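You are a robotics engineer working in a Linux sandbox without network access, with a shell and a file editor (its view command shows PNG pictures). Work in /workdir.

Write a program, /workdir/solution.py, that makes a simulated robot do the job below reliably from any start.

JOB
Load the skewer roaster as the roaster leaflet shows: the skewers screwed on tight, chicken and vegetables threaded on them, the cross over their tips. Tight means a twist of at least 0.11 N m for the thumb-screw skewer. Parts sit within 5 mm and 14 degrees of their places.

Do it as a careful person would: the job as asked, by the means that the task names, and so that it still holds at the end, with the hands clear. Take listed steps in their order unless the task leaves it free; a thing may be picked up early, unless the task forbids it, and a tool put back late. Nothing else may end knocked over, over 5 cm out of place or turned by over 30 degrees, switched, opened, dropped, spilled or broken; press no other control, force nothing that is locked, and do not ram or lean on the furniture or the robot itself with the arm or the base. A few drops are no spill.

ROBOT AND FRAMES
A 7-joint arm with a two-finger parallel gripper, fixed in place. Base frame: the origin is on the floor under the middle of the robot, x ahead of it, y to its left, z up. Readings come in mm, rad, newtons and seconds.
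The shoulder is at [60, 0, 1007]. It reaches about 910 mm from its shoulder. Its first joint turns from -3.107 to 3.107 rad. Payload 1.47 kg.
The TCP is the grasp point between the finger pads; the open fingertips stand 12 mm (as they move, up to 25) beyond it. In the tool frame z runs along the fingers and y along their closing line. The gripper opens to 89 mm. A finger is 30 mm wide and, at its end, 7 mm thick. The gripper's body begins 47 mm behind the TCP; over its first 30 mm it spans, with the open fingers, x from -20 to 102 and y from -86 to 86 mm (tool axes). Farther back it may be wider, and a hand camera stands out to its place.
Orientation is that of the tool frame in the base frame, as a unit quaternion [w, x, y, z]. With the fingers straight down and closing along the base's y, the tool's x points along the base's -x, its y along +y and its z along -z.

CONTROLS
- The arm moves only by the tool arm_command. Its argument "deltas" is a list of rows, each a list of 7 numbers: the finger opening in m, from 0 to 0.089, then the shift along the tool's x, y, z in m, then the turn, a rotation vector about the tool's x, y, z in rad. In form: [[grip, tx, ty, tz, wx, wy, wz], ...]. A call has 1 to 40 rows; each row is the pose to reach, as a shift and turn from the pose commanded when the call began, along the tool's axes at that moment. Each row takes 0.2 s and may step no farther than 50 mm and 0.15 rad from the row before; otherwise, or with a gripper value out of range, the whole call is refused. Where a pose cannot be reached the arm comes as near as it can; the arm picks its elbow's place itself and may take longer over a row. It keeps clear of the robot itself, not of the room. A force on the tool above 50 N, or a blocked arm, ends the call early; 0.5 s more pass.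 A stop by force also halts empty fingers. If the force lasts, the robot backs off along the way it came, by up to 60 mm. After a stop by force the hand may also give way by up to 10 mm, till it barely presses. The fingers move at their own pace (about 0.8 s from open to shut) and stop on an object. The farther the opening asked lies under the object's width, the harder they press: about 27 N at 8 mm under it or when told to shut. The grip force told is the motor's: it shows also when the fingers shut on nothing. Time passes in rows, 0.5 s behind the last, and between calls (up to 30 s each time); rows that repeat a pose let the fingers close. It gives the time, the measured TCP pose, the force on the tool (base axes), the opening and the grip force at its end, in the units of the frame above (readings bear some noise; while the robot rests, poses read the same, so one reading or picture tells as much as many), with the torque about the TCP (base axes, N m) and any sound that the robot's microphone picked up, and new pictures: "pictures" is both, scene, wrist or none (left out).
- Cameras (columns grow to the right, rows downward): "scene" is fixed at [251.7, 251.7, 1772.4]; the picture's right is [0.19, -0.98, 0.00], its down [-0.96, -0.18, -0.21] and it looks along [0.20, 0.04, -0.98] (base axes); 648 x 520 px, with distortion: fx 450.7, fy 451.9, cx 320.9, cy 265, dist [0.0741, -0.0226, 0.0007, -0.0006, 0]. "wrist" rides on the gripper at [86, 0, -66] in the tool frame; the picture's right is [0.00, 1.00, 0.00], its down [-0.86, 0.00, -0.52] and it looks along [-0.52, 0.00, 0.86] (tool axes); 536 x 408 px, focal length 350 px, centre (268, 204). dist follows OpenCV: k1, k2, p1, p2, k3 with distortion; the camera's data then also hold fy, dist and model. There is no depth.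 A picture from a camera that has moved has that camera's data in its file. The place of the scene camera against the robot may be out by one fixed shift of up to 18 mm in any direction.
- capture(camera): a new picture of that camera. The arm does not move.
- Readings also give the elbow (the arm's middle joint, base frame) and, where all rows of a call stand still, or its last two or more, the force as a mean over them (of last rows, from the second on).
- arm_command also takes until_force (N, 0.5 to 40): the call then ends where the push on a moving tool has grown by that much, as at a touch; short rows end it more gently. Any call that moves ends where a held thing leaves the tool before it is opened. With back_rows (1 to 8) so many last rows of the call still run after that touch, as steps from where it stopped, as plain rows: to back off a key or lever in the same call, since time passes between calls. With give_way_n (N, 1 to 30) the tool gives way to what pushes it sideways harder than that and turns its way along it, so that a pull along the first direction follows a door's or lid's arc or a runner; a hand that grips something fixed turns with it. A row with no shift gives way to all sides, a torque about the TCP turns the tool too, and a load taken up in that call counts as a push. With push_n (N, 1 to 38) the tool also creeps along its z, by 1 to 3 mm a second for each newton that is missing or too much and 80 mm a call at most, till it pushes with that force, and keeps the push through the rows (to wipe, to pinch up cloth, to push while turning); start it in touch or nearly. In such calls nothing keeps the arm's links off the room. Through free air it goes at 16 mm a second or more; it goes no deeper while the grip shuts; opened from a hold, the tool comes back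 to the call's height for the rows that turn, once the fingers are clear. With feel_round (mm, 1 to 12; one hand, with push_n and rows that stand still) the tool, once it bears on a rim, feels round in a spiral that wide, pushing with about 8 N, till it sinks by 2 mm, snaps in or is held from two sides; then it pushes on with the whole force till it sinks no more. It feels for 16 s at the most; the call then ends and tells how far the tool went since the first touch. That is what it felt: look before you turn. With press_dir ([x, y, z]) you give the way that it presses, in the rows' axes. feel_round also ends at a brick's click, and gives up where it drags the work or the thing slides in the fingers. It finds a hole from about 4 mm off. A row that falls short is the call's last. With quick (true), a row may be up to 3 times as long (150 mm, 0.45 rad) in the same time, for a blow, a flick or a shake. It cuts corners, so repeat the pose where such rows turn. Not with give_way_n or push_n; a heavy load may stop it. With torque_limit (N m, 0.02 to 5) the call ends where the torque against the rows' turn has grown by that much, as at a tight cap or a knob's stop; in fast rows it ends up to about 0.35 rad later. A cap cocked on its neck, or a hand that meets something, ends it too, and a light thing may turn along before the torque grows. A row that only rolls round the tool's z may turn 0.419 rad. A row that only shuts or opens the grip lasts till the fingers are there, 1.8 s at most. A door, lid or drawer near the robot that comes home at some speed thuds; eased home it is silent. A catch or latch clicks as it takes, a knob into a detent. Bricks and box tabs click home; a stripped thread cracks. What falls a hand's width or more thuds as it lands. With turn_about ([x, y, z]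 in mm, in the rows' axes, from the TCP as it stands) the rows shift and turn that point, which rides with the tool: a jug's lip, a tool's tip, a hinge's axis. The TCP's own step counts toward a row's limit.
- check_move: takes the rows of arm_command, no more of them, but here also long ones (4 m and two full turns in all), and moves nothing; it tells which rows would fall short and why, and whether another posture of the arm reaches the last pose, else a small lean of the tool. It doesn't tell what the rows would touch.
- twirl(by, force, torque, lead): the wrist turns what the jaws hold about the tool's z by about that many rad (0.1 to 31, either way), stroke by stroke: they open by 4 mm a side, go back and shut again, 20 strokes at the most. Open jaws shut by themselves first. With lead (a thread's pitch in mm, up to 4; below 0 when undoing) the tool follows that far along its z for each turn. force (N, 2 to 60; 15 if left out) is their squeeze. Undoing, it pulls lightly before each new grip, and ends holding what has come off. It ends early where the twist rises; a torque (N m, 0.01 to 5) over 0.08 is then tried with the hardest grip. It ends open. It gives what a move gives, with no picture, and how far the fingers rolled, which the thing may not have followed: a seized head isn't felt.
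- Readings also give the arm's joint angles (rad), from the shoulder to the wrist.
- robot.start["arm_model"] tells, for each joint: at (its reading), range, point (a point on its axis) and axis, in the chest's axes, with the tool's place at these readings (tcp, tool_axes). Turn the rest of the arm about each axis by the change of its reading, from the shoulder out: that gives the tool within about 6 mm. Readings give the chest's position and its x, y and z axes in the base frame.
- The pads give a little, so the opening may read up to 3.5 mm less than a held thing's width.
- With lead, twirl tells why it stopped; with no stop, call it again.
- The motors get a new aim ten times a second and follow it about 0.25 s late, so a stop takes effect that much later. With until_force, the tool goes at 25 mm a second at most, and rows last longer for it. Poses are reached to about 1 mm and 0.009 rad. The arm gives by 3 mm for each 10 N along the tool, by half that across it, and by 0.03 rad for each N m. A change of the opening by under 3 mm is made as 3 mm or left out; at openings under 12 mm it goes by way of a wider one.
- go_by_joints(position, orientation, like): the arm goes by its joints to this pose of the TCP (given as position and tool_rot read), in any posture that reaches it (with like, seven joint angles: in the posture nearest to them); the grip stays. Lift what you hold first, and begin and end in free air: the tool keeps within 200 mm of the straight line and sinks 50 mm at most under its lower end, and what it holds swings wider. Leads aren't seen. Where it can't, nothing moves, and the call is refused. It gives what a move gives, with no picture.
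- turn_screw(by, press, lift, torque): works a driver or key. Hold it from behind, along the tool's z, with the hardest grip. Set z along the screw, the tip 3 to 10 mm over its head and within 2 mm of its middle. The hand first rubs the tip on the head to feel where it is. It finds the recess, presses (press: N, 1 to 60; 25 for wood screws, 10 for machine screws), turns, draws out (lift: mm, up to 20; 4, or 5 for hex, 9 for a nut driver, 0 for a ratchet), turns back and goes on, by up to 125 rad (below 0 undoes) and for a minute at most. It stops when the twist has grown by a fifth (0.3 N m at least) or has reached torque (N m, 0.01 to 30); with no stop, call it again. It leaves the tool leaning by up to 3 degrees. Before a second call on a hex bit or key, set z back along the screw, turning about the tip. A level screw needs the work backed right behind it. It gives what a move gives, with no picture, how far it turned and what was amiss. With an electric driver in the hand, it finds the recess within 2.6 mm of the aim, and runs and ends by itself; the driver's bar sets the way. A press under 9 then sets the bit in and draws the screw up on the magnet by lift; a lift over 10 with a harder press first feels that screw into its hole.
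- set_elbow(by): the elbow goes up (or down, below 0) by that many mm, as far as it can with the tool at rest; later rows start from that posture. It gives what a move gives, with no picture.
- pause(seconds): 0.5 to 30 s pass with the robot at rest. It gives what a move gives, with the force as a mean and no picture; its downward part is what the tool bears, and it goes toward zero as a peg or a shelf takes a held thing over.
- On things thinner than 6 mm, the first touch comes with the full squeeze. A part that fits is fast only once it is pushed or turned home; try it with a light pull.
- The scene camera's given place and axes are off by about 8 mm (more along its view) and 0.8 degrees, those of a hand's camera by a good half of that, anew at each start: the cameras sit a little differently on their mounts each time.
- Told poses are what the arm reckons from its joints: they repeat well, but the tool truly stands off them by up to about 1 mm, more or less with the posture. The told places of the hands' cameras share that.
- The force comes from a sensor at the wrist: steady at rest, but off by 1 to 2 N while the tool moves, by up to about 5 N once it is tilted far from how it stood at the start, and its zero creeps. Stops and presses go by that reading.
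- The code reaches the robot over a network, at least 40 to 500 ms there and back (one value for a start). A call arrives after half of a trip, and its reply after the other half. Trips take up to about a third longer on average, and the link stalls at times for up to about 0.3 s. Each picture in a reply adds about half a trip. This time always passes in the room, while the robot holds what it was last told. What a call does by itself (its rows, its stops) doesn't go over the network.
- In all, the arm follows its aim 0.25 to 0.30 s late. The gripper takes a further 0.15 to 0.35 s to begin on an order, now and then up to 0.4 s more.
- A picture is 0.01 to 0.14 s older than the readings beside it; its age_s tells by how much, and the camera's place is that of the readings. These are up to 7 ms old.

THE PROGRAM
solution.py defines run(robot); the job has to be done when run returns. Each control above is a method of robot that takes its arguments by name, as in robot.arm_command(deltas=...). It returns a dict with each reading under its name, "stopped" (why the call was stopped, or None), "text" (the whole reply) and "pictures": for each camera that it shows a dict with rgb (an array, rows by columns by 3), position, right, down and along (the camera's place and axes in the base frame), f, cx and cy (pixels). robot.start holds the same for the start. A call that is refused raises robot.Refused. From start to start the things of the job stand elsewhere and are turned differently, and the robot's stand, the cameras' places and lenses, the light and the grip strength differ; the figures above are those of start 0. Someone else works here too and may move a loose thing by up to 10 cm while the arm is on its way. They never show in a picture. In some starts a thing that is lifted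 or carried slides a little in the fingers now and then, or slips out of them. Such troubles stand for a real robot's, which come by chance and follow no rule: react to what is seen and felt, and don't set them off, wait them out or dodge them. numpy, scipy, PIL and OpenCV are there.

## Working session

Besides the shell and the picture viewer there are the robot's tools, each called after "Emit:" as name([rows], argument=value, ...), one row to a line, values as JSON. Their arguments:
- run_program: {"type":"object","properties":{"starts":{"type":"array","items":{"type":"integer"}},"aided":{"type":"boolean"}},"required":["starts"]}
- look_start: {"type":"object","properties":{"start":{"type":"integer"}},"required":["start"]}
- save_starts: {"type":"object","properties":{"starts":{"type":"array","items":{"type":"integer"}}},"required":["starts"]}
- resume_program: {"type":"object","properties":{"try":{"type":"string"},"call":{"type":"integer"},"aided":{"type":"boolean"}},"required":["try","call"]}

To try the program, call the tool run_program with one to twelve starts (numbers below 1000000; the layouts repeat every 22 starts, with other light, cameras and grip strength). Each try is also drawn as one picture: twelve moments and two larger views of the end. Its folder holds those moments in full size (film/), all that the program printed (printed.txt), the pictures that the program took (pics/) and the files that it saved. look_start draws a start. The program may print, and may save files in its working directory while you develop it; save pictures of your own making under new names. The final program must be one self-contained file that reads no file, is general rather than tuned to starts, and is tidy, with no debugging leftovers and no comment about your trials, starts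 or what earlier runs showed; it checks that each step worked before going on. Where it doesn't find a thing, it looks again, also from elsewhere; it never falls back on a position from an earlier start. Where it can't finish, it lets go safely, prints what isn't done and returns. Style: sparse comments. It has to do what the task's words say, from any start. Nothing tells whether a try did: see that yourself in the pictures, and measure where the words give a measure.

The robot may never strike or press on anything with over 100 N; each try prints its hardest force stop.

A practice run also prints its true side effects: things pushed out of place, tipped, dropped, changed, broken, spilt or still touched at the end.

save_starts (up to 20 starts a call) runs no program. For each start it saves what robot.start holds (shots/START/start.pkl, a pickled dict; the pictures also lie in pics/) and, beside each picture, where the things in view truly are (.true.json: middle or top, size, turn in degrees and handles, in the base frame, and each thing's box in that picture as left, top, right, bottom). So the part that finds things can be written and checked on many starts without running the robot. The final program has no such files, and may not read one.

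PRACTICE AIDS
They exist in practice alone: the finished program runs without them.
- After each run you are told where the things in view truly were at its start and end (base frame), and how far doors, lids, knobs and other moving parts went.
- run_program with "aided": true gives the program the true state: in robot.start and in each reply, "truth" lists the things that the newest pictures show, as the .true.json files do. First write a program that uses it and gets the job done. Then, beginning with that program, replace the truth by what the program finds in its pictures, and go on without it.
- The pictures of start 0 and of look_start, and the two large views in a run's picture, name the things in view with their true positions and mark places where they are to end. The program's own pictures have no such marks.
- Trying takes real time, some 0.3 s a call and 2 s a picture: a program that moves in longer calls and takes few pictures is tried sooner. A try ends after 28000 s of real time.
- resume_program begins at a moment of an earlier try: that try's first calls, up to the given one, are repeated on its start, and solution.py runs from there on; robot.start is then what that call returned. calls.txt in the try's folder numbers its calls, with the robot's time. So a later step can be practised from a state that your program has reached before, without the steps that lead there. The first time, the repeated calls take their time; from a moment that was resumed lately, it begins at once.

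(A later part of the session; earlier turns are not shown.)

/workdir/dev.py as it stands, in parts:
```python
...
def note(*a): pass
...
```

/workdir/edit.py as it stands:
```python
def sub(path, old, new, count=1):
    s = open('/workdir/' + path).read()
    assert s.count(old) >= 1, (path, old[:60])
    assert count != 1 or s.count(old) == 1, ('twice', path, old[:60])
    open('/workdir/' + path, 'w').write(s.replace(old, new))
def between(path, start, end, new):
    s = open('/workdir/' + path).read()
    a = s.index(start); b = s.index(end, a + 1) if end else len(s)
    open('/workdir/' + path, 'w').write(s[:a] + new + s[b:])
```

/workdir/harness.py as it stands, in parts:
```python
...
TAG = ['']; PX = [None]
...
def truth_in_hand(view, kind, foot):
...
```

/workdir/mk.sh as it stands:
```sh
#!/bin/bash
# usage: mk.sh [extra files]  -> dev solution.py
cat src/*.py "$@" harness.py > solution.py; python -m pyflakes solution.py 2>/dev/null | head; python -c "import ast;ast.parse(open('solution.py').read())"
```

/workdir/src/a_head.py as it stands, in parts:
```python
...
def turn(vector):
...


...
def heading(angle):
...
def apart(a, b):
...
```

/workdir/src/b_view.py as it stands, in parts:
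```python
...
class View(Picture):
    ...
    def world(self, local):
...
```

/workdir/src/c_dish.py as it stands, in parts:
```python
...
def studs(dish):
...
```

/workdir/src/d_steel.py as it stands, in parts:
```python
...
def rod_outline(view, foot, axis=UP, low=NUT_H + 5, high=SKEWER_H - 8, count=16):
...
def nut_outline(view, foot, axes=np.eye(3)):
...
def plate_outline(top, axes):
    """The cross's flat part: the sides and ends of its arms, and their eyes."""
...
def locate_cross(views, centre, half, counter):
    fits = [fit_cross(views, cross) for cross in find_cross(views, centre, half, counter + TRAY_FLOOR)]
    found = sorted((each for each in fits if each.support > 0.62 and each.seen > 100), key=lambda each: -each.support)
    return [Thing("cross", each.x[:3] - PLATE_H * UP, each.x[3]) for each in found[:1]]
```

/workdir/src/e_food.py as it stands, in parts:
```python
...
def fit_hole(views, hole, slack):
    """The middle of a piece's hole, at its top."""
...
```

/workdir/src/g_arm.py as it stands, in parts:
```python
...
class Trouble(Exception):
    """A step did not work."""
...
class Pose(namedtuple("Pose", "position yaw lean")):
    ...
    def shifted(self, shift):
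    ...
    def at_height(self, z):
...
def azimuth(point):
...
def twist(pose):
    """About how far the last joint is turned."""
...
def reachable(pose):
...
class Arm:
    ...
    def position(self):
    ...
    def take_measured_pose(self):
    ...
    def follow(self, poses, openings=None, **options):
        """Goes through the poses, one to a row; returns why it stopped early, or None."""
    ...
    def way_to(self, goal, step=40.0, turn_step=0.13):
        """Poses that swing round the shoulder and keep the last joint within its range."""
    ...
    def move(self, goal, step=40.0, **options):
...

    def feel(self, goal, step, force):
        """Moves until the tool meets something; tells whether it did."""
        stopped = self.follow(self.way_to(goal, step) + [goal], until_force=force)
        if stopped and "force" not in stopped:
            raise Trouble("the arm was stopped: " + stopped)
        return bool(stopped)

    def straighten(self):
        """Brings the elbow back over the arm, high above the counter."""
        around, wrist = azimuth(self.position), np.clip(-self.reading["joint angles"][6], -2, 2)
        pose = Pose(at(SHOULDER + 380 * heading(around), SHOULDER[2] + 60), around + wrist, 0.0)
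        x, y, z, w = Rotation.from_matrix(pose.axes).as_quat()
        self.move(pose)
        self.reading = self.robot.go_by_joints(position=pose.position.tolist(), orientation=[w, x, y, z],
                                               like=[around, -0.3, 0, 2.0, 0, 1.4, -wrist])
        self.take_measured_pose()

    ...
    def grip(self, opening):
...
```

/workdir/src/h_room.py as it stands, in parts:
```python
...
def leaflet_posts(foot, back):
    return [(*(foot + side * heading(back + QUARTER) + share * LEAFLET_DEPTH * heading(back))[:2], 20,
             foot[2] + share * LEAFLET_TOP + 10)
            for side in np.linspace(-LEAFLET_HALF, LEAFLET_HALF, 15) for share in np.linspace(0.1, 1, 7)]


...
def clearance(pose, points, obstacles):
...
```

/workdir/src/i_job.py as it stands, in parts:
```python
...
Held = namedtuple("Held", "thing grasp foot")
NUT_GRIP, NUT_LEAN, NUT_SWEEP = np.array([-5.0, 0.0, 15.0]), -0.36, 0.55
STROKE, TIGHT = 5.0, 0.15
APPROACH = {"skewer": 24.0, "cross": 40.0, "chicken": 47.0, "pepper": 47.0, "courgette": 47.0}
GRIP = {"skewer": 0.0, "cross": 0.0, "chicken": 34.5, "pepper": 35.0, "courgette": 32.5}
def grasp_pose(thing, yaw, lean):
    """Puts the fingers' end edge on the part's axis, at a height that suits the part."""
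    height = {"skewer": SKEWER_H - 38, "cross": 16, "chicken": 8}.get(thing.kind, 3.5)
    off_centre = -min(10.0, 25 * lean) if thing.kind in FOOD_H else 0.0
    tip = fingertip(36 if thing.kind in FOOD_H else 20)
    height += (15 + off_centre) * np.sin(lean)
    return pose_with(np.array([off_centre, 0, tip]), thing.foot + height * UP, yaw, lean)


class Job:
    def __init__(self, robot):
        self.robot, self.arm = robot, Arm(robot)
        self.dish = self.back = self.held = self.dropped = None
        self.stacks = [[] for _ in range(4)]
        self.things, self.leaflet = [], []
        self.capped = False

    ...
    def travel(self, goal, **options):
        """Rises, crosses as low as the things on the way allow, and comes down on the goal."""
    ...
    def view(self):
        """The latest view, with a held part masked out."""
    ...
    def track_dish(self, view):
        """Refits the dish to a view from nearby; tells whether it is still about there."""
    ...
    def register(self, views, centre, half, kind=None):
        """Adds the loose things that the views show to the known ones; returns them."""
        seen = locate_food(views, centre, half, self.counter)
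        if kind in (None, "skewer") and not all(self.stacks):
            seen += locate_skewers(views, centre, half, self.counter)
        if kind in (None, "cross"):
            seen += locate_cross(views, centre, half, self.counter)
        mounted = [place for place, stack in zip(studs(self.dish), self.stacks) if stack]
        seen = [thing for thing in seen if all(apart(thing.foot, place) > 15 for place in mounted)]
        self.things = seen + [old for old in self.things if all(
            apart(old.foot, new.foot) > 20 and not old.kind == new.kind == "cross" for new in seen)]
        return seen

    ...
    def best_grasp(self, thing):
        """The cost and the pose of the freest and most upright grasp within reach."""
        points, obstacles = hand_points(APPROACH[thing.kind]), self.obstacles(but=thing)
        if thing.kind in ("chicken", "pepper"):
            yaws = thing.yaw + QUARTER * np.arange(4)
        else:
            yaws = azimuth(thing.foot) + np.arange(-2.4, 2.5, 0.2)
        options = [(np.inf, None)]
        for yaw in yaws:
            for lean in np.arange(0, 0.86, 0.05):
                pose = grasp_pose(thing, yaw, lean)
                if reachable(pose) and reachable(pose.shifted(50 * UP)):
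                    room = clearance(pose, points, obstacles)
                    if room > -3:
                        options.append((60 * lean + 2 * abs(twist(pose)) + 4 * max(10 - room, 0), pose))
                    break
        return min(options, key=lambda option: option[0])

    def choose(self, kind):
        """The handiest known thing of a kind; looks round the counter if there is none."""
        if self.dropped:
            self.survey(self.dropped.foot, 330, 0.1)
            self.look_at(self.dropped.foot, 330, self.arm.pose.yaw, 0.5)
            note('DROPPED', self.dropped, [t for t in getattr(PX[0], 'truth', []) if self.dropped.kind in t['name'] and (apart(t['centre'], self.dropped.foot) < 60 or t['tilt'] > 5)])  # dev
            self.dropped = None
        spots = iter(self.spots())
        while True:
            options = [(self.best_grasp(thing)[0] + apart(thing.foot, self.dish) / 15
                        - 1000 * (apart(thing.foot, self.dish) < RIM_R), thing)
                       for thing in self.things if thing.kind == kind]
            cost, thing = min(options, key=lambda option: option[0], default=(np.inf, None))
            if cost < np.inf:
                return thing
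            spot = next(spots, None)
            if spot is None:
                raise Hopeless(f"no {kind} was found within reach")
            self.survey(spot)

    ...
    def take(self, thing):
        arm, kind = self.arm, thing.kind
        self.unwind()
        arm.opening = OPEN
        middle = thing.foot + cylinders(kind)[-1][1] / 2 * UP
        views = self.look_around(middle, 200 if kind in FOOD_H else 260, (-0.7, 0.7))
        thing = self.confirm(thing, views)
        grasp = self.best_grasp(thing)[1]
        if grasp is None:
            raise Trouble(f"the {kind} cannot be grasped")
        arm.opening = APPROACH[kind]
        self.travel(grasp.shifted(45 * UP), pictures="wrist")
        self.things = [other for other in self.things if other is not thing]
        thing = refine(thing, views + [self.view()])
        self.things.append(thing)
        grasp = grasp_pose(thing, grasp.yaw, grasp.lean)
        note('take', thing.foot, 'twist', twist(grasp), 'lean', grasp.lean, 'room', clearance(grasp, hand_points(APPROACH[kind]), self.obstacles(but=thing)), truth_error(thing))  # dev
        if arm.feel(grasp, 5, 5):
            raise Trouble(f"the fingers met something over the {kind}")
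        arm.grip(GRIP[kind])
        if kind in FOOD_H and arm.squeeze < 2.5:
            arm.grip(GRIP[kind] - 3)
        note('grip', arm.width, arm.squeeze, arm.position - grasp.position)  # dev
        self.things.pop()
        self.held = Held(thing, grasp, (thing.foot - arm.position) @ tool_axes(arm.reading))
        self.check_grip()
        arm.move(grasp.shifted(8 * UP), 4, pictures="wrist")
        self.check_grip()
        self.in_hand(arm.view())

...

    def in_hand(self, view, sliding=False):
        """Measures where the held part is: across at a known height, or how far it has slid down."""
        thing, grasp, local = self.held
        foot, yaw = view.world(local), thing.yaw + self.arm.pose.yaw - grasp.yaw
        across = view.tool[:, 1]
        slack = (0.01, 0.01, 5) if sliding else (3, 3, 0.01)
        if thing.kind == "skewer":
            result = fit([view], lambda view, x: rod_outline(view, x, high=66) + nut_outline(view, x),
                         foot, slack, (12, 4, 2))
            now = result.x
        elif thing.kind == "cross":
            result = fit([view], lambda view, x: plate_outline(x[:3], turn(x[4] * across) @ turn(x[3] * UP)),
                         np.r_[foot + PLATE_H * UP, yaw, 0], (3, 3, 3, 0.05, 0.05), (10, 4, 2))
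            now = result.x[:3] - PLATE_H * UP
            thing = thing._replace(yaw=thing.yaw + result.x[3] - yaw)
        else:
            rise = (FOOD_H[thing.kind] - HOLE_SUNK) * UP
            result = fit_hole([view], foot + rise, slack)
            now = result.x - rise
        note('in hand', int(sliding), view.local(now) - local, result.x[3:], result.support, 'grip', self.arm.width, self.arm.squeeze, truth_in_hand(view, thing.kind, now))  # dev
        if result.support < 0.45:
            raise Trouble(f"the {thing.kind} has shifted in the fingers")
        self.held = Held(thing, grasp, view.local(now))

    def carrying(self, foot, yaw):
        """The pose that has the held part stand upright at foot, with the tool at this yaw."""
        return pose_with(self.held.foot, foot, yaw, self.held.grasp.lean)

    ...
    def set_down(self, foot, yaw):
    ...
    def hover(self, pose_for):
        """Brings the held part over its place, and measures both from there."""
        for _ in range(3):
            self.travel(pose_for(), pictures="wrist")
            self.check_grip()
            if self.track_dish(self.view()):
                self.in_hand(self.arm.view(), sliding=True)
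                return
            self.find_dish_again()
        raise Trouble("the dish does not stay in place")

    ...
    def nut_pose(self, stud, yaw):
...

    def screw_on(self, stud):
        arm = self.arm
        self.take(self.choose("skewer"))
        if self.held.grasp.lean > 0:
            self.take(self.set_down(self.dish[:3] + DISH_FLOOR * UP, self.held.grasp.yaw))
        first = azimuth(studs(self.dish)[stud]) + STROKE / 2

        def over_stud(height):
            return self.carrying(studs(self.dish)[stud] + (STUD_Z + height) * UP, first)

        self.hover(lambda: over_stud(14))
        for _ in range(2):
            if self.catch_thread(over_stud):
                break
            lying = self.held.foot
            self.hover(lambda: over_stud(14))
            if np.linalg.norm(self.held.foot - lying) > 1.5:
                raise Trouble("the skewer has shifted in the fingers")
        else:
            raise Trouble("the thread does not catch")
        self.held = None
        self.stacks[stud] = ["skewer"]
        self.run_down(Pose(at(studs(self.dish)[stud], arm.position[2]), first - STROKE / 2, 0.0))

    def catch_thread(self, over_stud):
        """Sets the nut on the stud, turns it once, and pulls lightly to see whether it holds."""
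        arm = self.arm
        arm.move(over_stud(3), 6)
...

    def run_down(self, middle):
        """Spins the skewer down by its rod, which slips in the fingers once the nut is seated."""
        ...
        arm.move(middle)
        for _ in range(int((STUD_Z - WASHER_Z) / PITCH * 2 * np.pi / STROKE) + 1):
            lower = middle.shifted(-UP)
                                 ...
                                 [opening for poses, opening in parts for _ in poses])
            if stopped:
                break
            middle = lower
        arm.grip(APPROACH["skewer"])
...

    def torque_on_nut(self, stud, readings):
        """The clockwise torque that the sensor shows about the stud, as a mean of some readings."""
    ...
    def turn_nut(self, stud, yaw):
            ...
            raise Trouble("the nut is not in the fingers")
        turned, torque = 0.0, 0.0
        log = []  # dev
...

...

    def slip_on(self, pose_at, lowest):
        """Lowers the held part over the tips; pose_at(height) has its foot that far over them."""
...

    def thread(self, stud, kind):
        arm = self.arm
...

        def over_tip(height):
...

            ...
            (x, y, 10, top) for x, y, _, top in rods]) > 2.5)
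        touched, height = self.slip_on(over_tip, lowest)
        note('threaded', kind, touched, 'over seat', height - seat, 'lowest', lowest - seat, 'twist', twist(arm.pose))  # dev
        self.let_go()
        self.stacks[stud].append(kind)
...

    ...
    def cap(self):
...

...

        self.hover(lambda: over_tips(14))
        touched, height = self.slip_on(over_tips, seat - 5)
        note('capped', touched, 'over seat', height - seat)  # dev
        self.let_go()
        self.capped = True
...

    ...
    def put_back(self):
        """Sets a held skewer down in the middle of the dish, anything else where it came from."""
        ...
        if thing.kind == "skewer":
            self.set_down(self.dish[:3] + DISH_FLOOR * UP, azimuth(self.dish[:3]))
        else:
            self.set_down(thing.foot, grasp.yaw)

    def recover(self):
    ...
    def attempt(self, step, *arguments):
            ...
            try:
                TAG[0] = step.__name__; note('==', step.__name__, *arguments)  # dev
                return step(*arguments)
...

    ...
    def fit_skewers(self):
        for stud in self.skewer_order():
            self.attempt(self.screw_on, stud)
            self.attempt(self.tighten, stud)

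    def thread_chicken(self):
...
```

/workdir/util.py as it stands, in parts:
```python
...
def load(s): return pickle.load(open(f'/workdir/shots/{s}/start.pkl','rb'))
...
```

```bash
cd /workdir && python - <<'E'
from edit import *
J='src/i_job.py'
sub('src/d_steel.py','each.support > 0.62 and each.seen > 100','each.support > 0.68 and each.seen > 100')
sub('src/h_room.py','np.linspace(-LEAFLET_HALF, LEAFLET_HALF, 15)','np.linspace(10 - LEAFLET_HALF, LEAFLET_HALF - 10, 15)')
between('src/g_arm.py','    def feel(self','    def straighten','''    def feel(self, goal, step, force, **options):
        """Moves until the tool meets something; tells whether it did."""
        stopped = self.follow(self.way_to(goal, step) + [goal], until_force=force, **options)
        if stopped and "force" not in stopped:
            raise Trouble("the arm was stopped: " + stopped)
        return bool(stopped)

    def sink(self, z, step):
        """Lowers the tool, which gives way sideways; tells whether it got down to z freely."""
        touched = self.feel(self.pose.at_height(z), step, 4, give_way_n=2)
        self.take_measured_pose()
        return not touched

''')
sub(J,'"cross": 16, "chicken": 8}','"cross": 16, "chicken": 12}')
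sub(J,'self.things, self.leaflet = [], []','self.things, self.leaflet, self.bumps = [], [], []')
sub(J,'''        mounted = [place for place, stack in zip(studs(self.dish), self.stacks) if stack]
        seen = [thing for thing in seen if all(apart(thing.foot, place) > 15 for place in mounted)]
''','''        seen = [thing for thing in seen if all(apart(thing.foot, place) > 15 for place in studs(self.dish))]
''')
between(J,'        options = [(np.inf, None)]\n        for yaw in yaws:','    def choose','''        options = [(np.inf, None)]
        for yaw in yaws:
            cost = sum(60 * np.cos(yaw - bump.yaw) ** 2 for bump in self.bumps_at(thing))
            for lean in np.arange(0, 0.91, 0.05):
                pose = grasp_pose(thing, yaw, lean)
                if reachable(pose) and reachable(pose.shifted(50 * UP)):
                    room = clearance(pose, points, obstacles)
                    if room > -3:
                        options.append((cost + 60 * lean + 2 * abs(twist(pose)) + 4 * max(10 - room, 0), pose))
                    if room > 10:
                        break
        return min(options, key=lambda option: option[0])

    def bumps_at(self, thing):
        """The grasps on this thing in which the fingers came down on something."""
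        return [bump for bump in self.bumps if apart(bump.position, thing.foot) < 25]

''')
between(J,'''        if arm.feel(grasp, 5, 5):
            raise Trouble(f"the fingers met''','''        arm.grip(GRIP[kind])''','''        touched = arm.feel(grasp, 5, 5)
        if np.linalg.norm(arm.position - grasp.position) > (9 if self.bumps_at(thing) else 5):
            self.bumps.append(grasp.shifted(thing.foot - grasp.position))
            raise Trouble(f"the fingers do not get down round the {kind}")
        if touched:
            arm.move(arm.pose.shifted(2 * UP))
''')
between(J,'    def in_hand(self','    def carrying','''    def in_hand(self, view, sliding=False):
        """Measures where the held part is, or only how far it has slid down; returns by how much that is off."""
        thing, grasp, local = self.held
        foot, yaw = view.world(local), thing.yaw + self.arm.pose.yaw - grasp.yaw
        if thing.kind == "skewer":
            result = fit([view], lambda view, x: rod_outline(view, x, high=66) + nut_outline(view, x),
                         foot, (0.01, 0.01, 5) if sliding else (3, 3, 0.01), (12, 4, 2))
            now = result.x
        elif thing.kind == "cross":
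            result = fit([view], lambda view, x: plate_outline(x[:3], turn(x[4] * view.tool[:, 1]) @ turn(x[3] * UP)),
                         np.r_[foot + PLATE_H * UP, yaw, 0], (3, 3, 3, 0.05, 0.05), (10, 4, 2))
            now = result.x[:3] - PLATE_H * UP
            thing = thing._replace(yaw=thing.yaw + result.x[3] - yaw)
        else:
            rise = (FOOD_H[thing.kind] - HOLE_SUNK) * UP
            result = fit_hole([view], foot + rise, (0.01, 0.01, 5) if sliding else (0.6, 0.6, 1))
            now = result.x - rise
        note('in hand', int(sliding), view.local(now) - local, result.x[3:], result.support, 'grip', self.arm.width, self.arm.squeeze, truth_in_hand(view, thing.kind, now))  # dev
        if result.support < 0.4:
            return np.inf
        self.held = Held(thing, grasp, view.local(now))
        return np.linalg.norm(now - foot)

''')
sub(J,'''            if self.track_dish(self.view()):
                self.in_hand(self.arm.view(), sliding=True)
                return
''','''            if self.track_dish(self.view()):
                return self.in_hand(self.arm.view(), sliding=True)
''')
between(J,'    def screw_on(self','    def catch_thread','''    def screw_on(self, stud):
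        self.take(self.choose("skewer"))
        if self.held.grasp.lean > 0:
            self.take(self.put_back())
        yaw = azimuth(studs(self.dish)[stud]) + STROKE / 2

        def over_stud(height):
            return self.carrying(studs(self.dish)[stud] + (STUD_Z + height) * UP, yaw)

        self.hover(lambda: over_stud(14))
        if not self.catch_thread(over_stud):
            if self.hover(lambda: over_stud(14)) > 1.5 or not self.catch_thread(over_stud):
                raise Trouble("the thread does not catch")
        self.held = None
        self.stacks[stud] = ["skewer"]
        self.arm.grip(14.0)

''')
between(J,'    def run_down(self','        for _ in range(int((STUD_Z','''    def run_down(self, stud):
        """Spins the skewer down by its rod, which slips in the fingers once the nut is seated."""
        arm, half = self.arm, STROKE / 2
        place = studs(self.dish)[stud]
        middle = grasp_pose(Thing("skewer", place + (STUD_Z - 1) * UP, 0), azimuth(place), 0.0)
        if np.linalg.norm(arm.position - middle.position) > 15:
            arm.opening = APPROACH["skewer"]
            self.travel(middle.shifted(50 * UP))
        arm.move(middle, 10)
''')
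sub(J,'''            if stopped:
                break
            middle = lower''','''            if stopped:
                raise Trouble("the arm was stopped: " + stopped)
            middle = lower''')
between(J,'''        turned, torque = 0.0, 0.0''','    # Food','''        torque, past = 0.0, 0
        log = []  # dev
        for turned in np.linspace(0, NUT_SWEEP, 8)[1:]:
            arm.follow([self.nut_pose(stud, yaw - turned)])
            if torque < TIGHT:
                torque = self.torque_on_nut(stud, 1) - zero
                if torque > TIGHT - 0.02:
                    torque = (torque + 2 * (self.torque_on_nut(stud, 2) - zero)) / 3
                log.append(round(torque, 3))  # dev
            else:
                past += 1
                if past == 2:
                    break
        arm.grip(40.0)
        creep = max(self.torque_on_nut(stud, 3) - zero, 0)
        note('tighten', twist(arm.pose), turned, np.array(log), 'zero', zero, 'creep', creep)  # dev
        return torque >= TIGHT and torque - creep >= TIGHT - 0.025

''')
between(J,'    def slip_on(self','    def thread(self','''    def slip_on(self, pose_at, seat, lowest):
        """Lowers the held part over the tips; pose_at(height) has its foot that far over them."""
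        arm = self.arm

        def sink(height, step):
            return arm.sink(pose_at(height).position[2], step)

        for ahead in (0, -3, 3):
            if ahead and self.hover(lambda: pose_at(32)) > 3:
                break
            arm.move(pose_at(3).shifted(ahead * heading(pose_at(0).yaw) + INJECT()), 10)
            if sink(max(-11, seat + 2), 1) or sink(max(-11, seat + 2), 1):
                fast = max(lowest, seat + 4)
                if fast < -13 and not (sink(fast, 3) or sink(fast, 2)):
                    break
                if lowest < fast:
                    sink(lowest, 1)
                note('down', arm.position - pose_at(seat).position, 'lowest', lowest - seat, 'twist', twist(arm.pose))  # dev
                return
            note('blocked', ahead, arm.position - pose_at(0).position)  # dev
        raise Trouble(f"the {self.held.thing.kind} does not go down over the tip")

''')
sub(J,'''        touched, height = self.slip_on(over_tip, lowest)
        note('threaded', kind, touched, 'over seat', height - seat, 'lowest', lowest - seat, 'twist', twist(arm.pose))  # dev
''','''        self.slip_on(over_tip, seat, lowest)
''')
sub(J,'''        touched, height = self.slip_on(over_tips, seat - 5)
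        note('capped', touched, 'over seat', height - seat)  # dev
''','''        self.slip_on(over_tips, seat, seat - 5)
''')
sub(J,'''            self.set_down(self.dish[:3] + DISH_FLOOR * UP, azimuth(self.dish[:3]))
        else:
            self.set_down(thing.foot, grasp.yaw)
''','''            return self.set_down(self.dish[:3] + DISH_FLOOR * UP, azimuth(self.dish[:3]))
        return self.set_down(thing.foot, grasp.yaw)
''')
sub(J,'''            self.attempt(self.screw_on, stud)
            self.attempt(self.tighten, stud)
''','''            for step in (self.screw_on, self.run_down, self.tighten):
                self.attempt(step, stud)
''')
sub(J,"TAG[0] = step.__name__; note('==', step.__name__, *arguments)  # dev","checkpoint(self, step.__name__, arguments)  # dev")
sub(J," + INJECT()","")
open('harness.py','a').write('''
def checkpoint(job, name, arguments):
    TAG[0] = name; note('==', name, *arguments)
    state = {k: v for k, v in vars(job).items() if k not in ('robot', 'arm')}
    state['things'] = [tuple(t) for t in job.things]; state['bumps'] = [tuple(b) for b in job.bumps]
    state['dropped'] = job.dropped and tuple(job.dropped); state['held'] = None
    with open('states.pkl', 'ab') as f: pickle.dump((PX[0].n, name, arguments, state, vars(job.arm.mount), job.arm.opening), f)
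def restore(robot, run_name, call):
    f = open('/workdir/runs/%s/states.pkl' % run_name, 'rb')
    while True:
        n, name, arguments, state, mount, opening = pickle.load(f)
        if n == call: break
    if 'wrist' not in (robot.start.get('pictures') or {}):
        robot.start = robot.arm_command(deltas=[[opening / 1000, 0, 0, 0, 0, 0, 0]], pictures='both')
    job = Job(robot); vars(job).update(state); vars(job.arm.mount).update(mount); job.arm.opening = opening
    job.things = [Thing(*t) for t in job.things]; job.bumps = [Pose(*b) for b in job.bumps]
    job.dropped = job.dropped and Thing(*job.dropped)
    return job
''')
E
grep -n "seat\b" src/i_job.py | head -20; python - <<'E'
exec(open('/workdir/dev.py').read().split('def draw')[0])
print(WASHER_Z+NUT_H+28+16+28-TIP_Z)
E
./mk.sh; python t9.py 017 | cut -c1-200
```

```text
515:    def slip_on(self, pose_at, seat, lowest):
526:            if sink(max(-11, seat + 2), 1) or sink(max(-11, seat + 2), 1):
527:                fast = max(lowest, seat + 4)
532:                note('down', arm.position - pose_at(seat).position, 'lowest', lowest - seat, 'twist', twist(arm.pose))  # dev
540:        seat = self.stack_height(stud) - TIP_Z
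541:        yaw = self.placing_yaw(studs(self.dish)[stud] + (TIP_Z + max(seat, -60)) * UP, self.dish[3] + QUARTER / 2)
549:        lowest = next(height for height in np.arange(seat - 4, 0) if clearance(over_tip(height), body, [
551:        self.slip_on(over_tip, seat, lowest)
565:        seat = self.stack_height(0) - TIP_Z
566:        first = self.placing_yaw(self.dish[:3] + (TIP_Z + seat) * UP, self.dish[3])
574:        self.slip_on(over_tips, seat, seat - 5)
-22.0
017_start2 [614.22 231.74 739.27   1.57] 0.99 17 miss [] false []
017_start41 [471.72 373.4  738.19   1.57] 0.99 17 miss [] false []
017_start42 [400.9  303.03 739.36  -0.  ] 0.97 17 miss [] false []
017_start43 [448.69 -69.41 739.72   0.78] 0.98 17 miss [] false []
017_start45 [ 447.86 -169.04  739.75    0.79] 0.98 16 miss [('spiced chick', [405.0, 245.0])] false []
017_start47 [436.92 266.87 738.79   1.57] 0.98 17 miss [('cast-iron ro', [437.0, 267.0])] false []
017_start48 [ 447.9  -169.41  739.31    0.78] 0.98 17 miss [] false []
017_start49 [402.28 303.38 739.6    0.  ] 0.98 16 miss [('spiced chick', [10.0, 505.0])] false []
017_start50 [578.49 196.85 739.4    0.  ] 0.99 17 miss [] false []
017_start51 [508.21 267.55 739.47   0.  ] 0.98 17 miss [] false []
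017_start53 [472.36 373.45 739.5   -0.  ] 0.98 17 miss [] false []
017_start54 [578.29 197.48 739.17   0.  ] 0.99 17 miss [] false []
```

```bash
cd /workdir && python - <<'E'
from edit import *
J='src/i_job.py'
sub(J,'if sink(max(-11, seat + 2), 1) or sink(max(-11, seat + 2), 1):','if sink(-11, 1) or sink(-11, 1):')
sub(J,'''        lowest = next(height for height in np.arange(seat - 4, 0) if clearance(over_tip(height), body, [
            (x, y, 10, top) for x, y, _, top in rods]) > 2.5)
''','''        tips = [(x, y, 10, top) for x, y, _, top in rods]
        lowest = next((height for height in np.arange(seat - 4, -11) if clearance(over_tip(height), body, tips) > 2.5), -11)
''')
E
./mk.sh; sed -n 515,540p src/i_job.py
```

```text
    def slip_on(self, pose_at, seat, lowest):
        """Lowers the held part over the tips; pose_at(height) has its foot that far over them."""
        arm = self.arm

        def sink(height, step):
            return arm.sink(pose_at(height).position[2], step)

        for ahead in (0, -3, 3):
            if ahead and self.hover(lambda: pose_at(32)) > 3:
                break
            arm.move(pose_at(3).shifted(ahead * heading(pose_at(0).yaw)), 10)
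            if sink(-11, 1) or sink(-11, 1):
                fast = max(lowest, seat + 4)
                if fast < -13 and not (sink(fast, 3) or sink(fast, 2)):
                    break
                if lowest < fast:
                    sink(lowest, 1)
                note('down', arm.position - pose_at(seat).position, 'lowest', lowest - seat, 'twist', twist(arm.pose))  # dev
                return
            note('blocked', ahead, arm.position - pose_at(0).position)  # dev
        raise Trouble(f"the {self.held.thing.kind} does not go down over the tip")

    def thread(self, stud, kind):
        arm = self.arm
        self.take(self.choose(kind))
        seat = self.stack_height(stud) - TIP_Z
```

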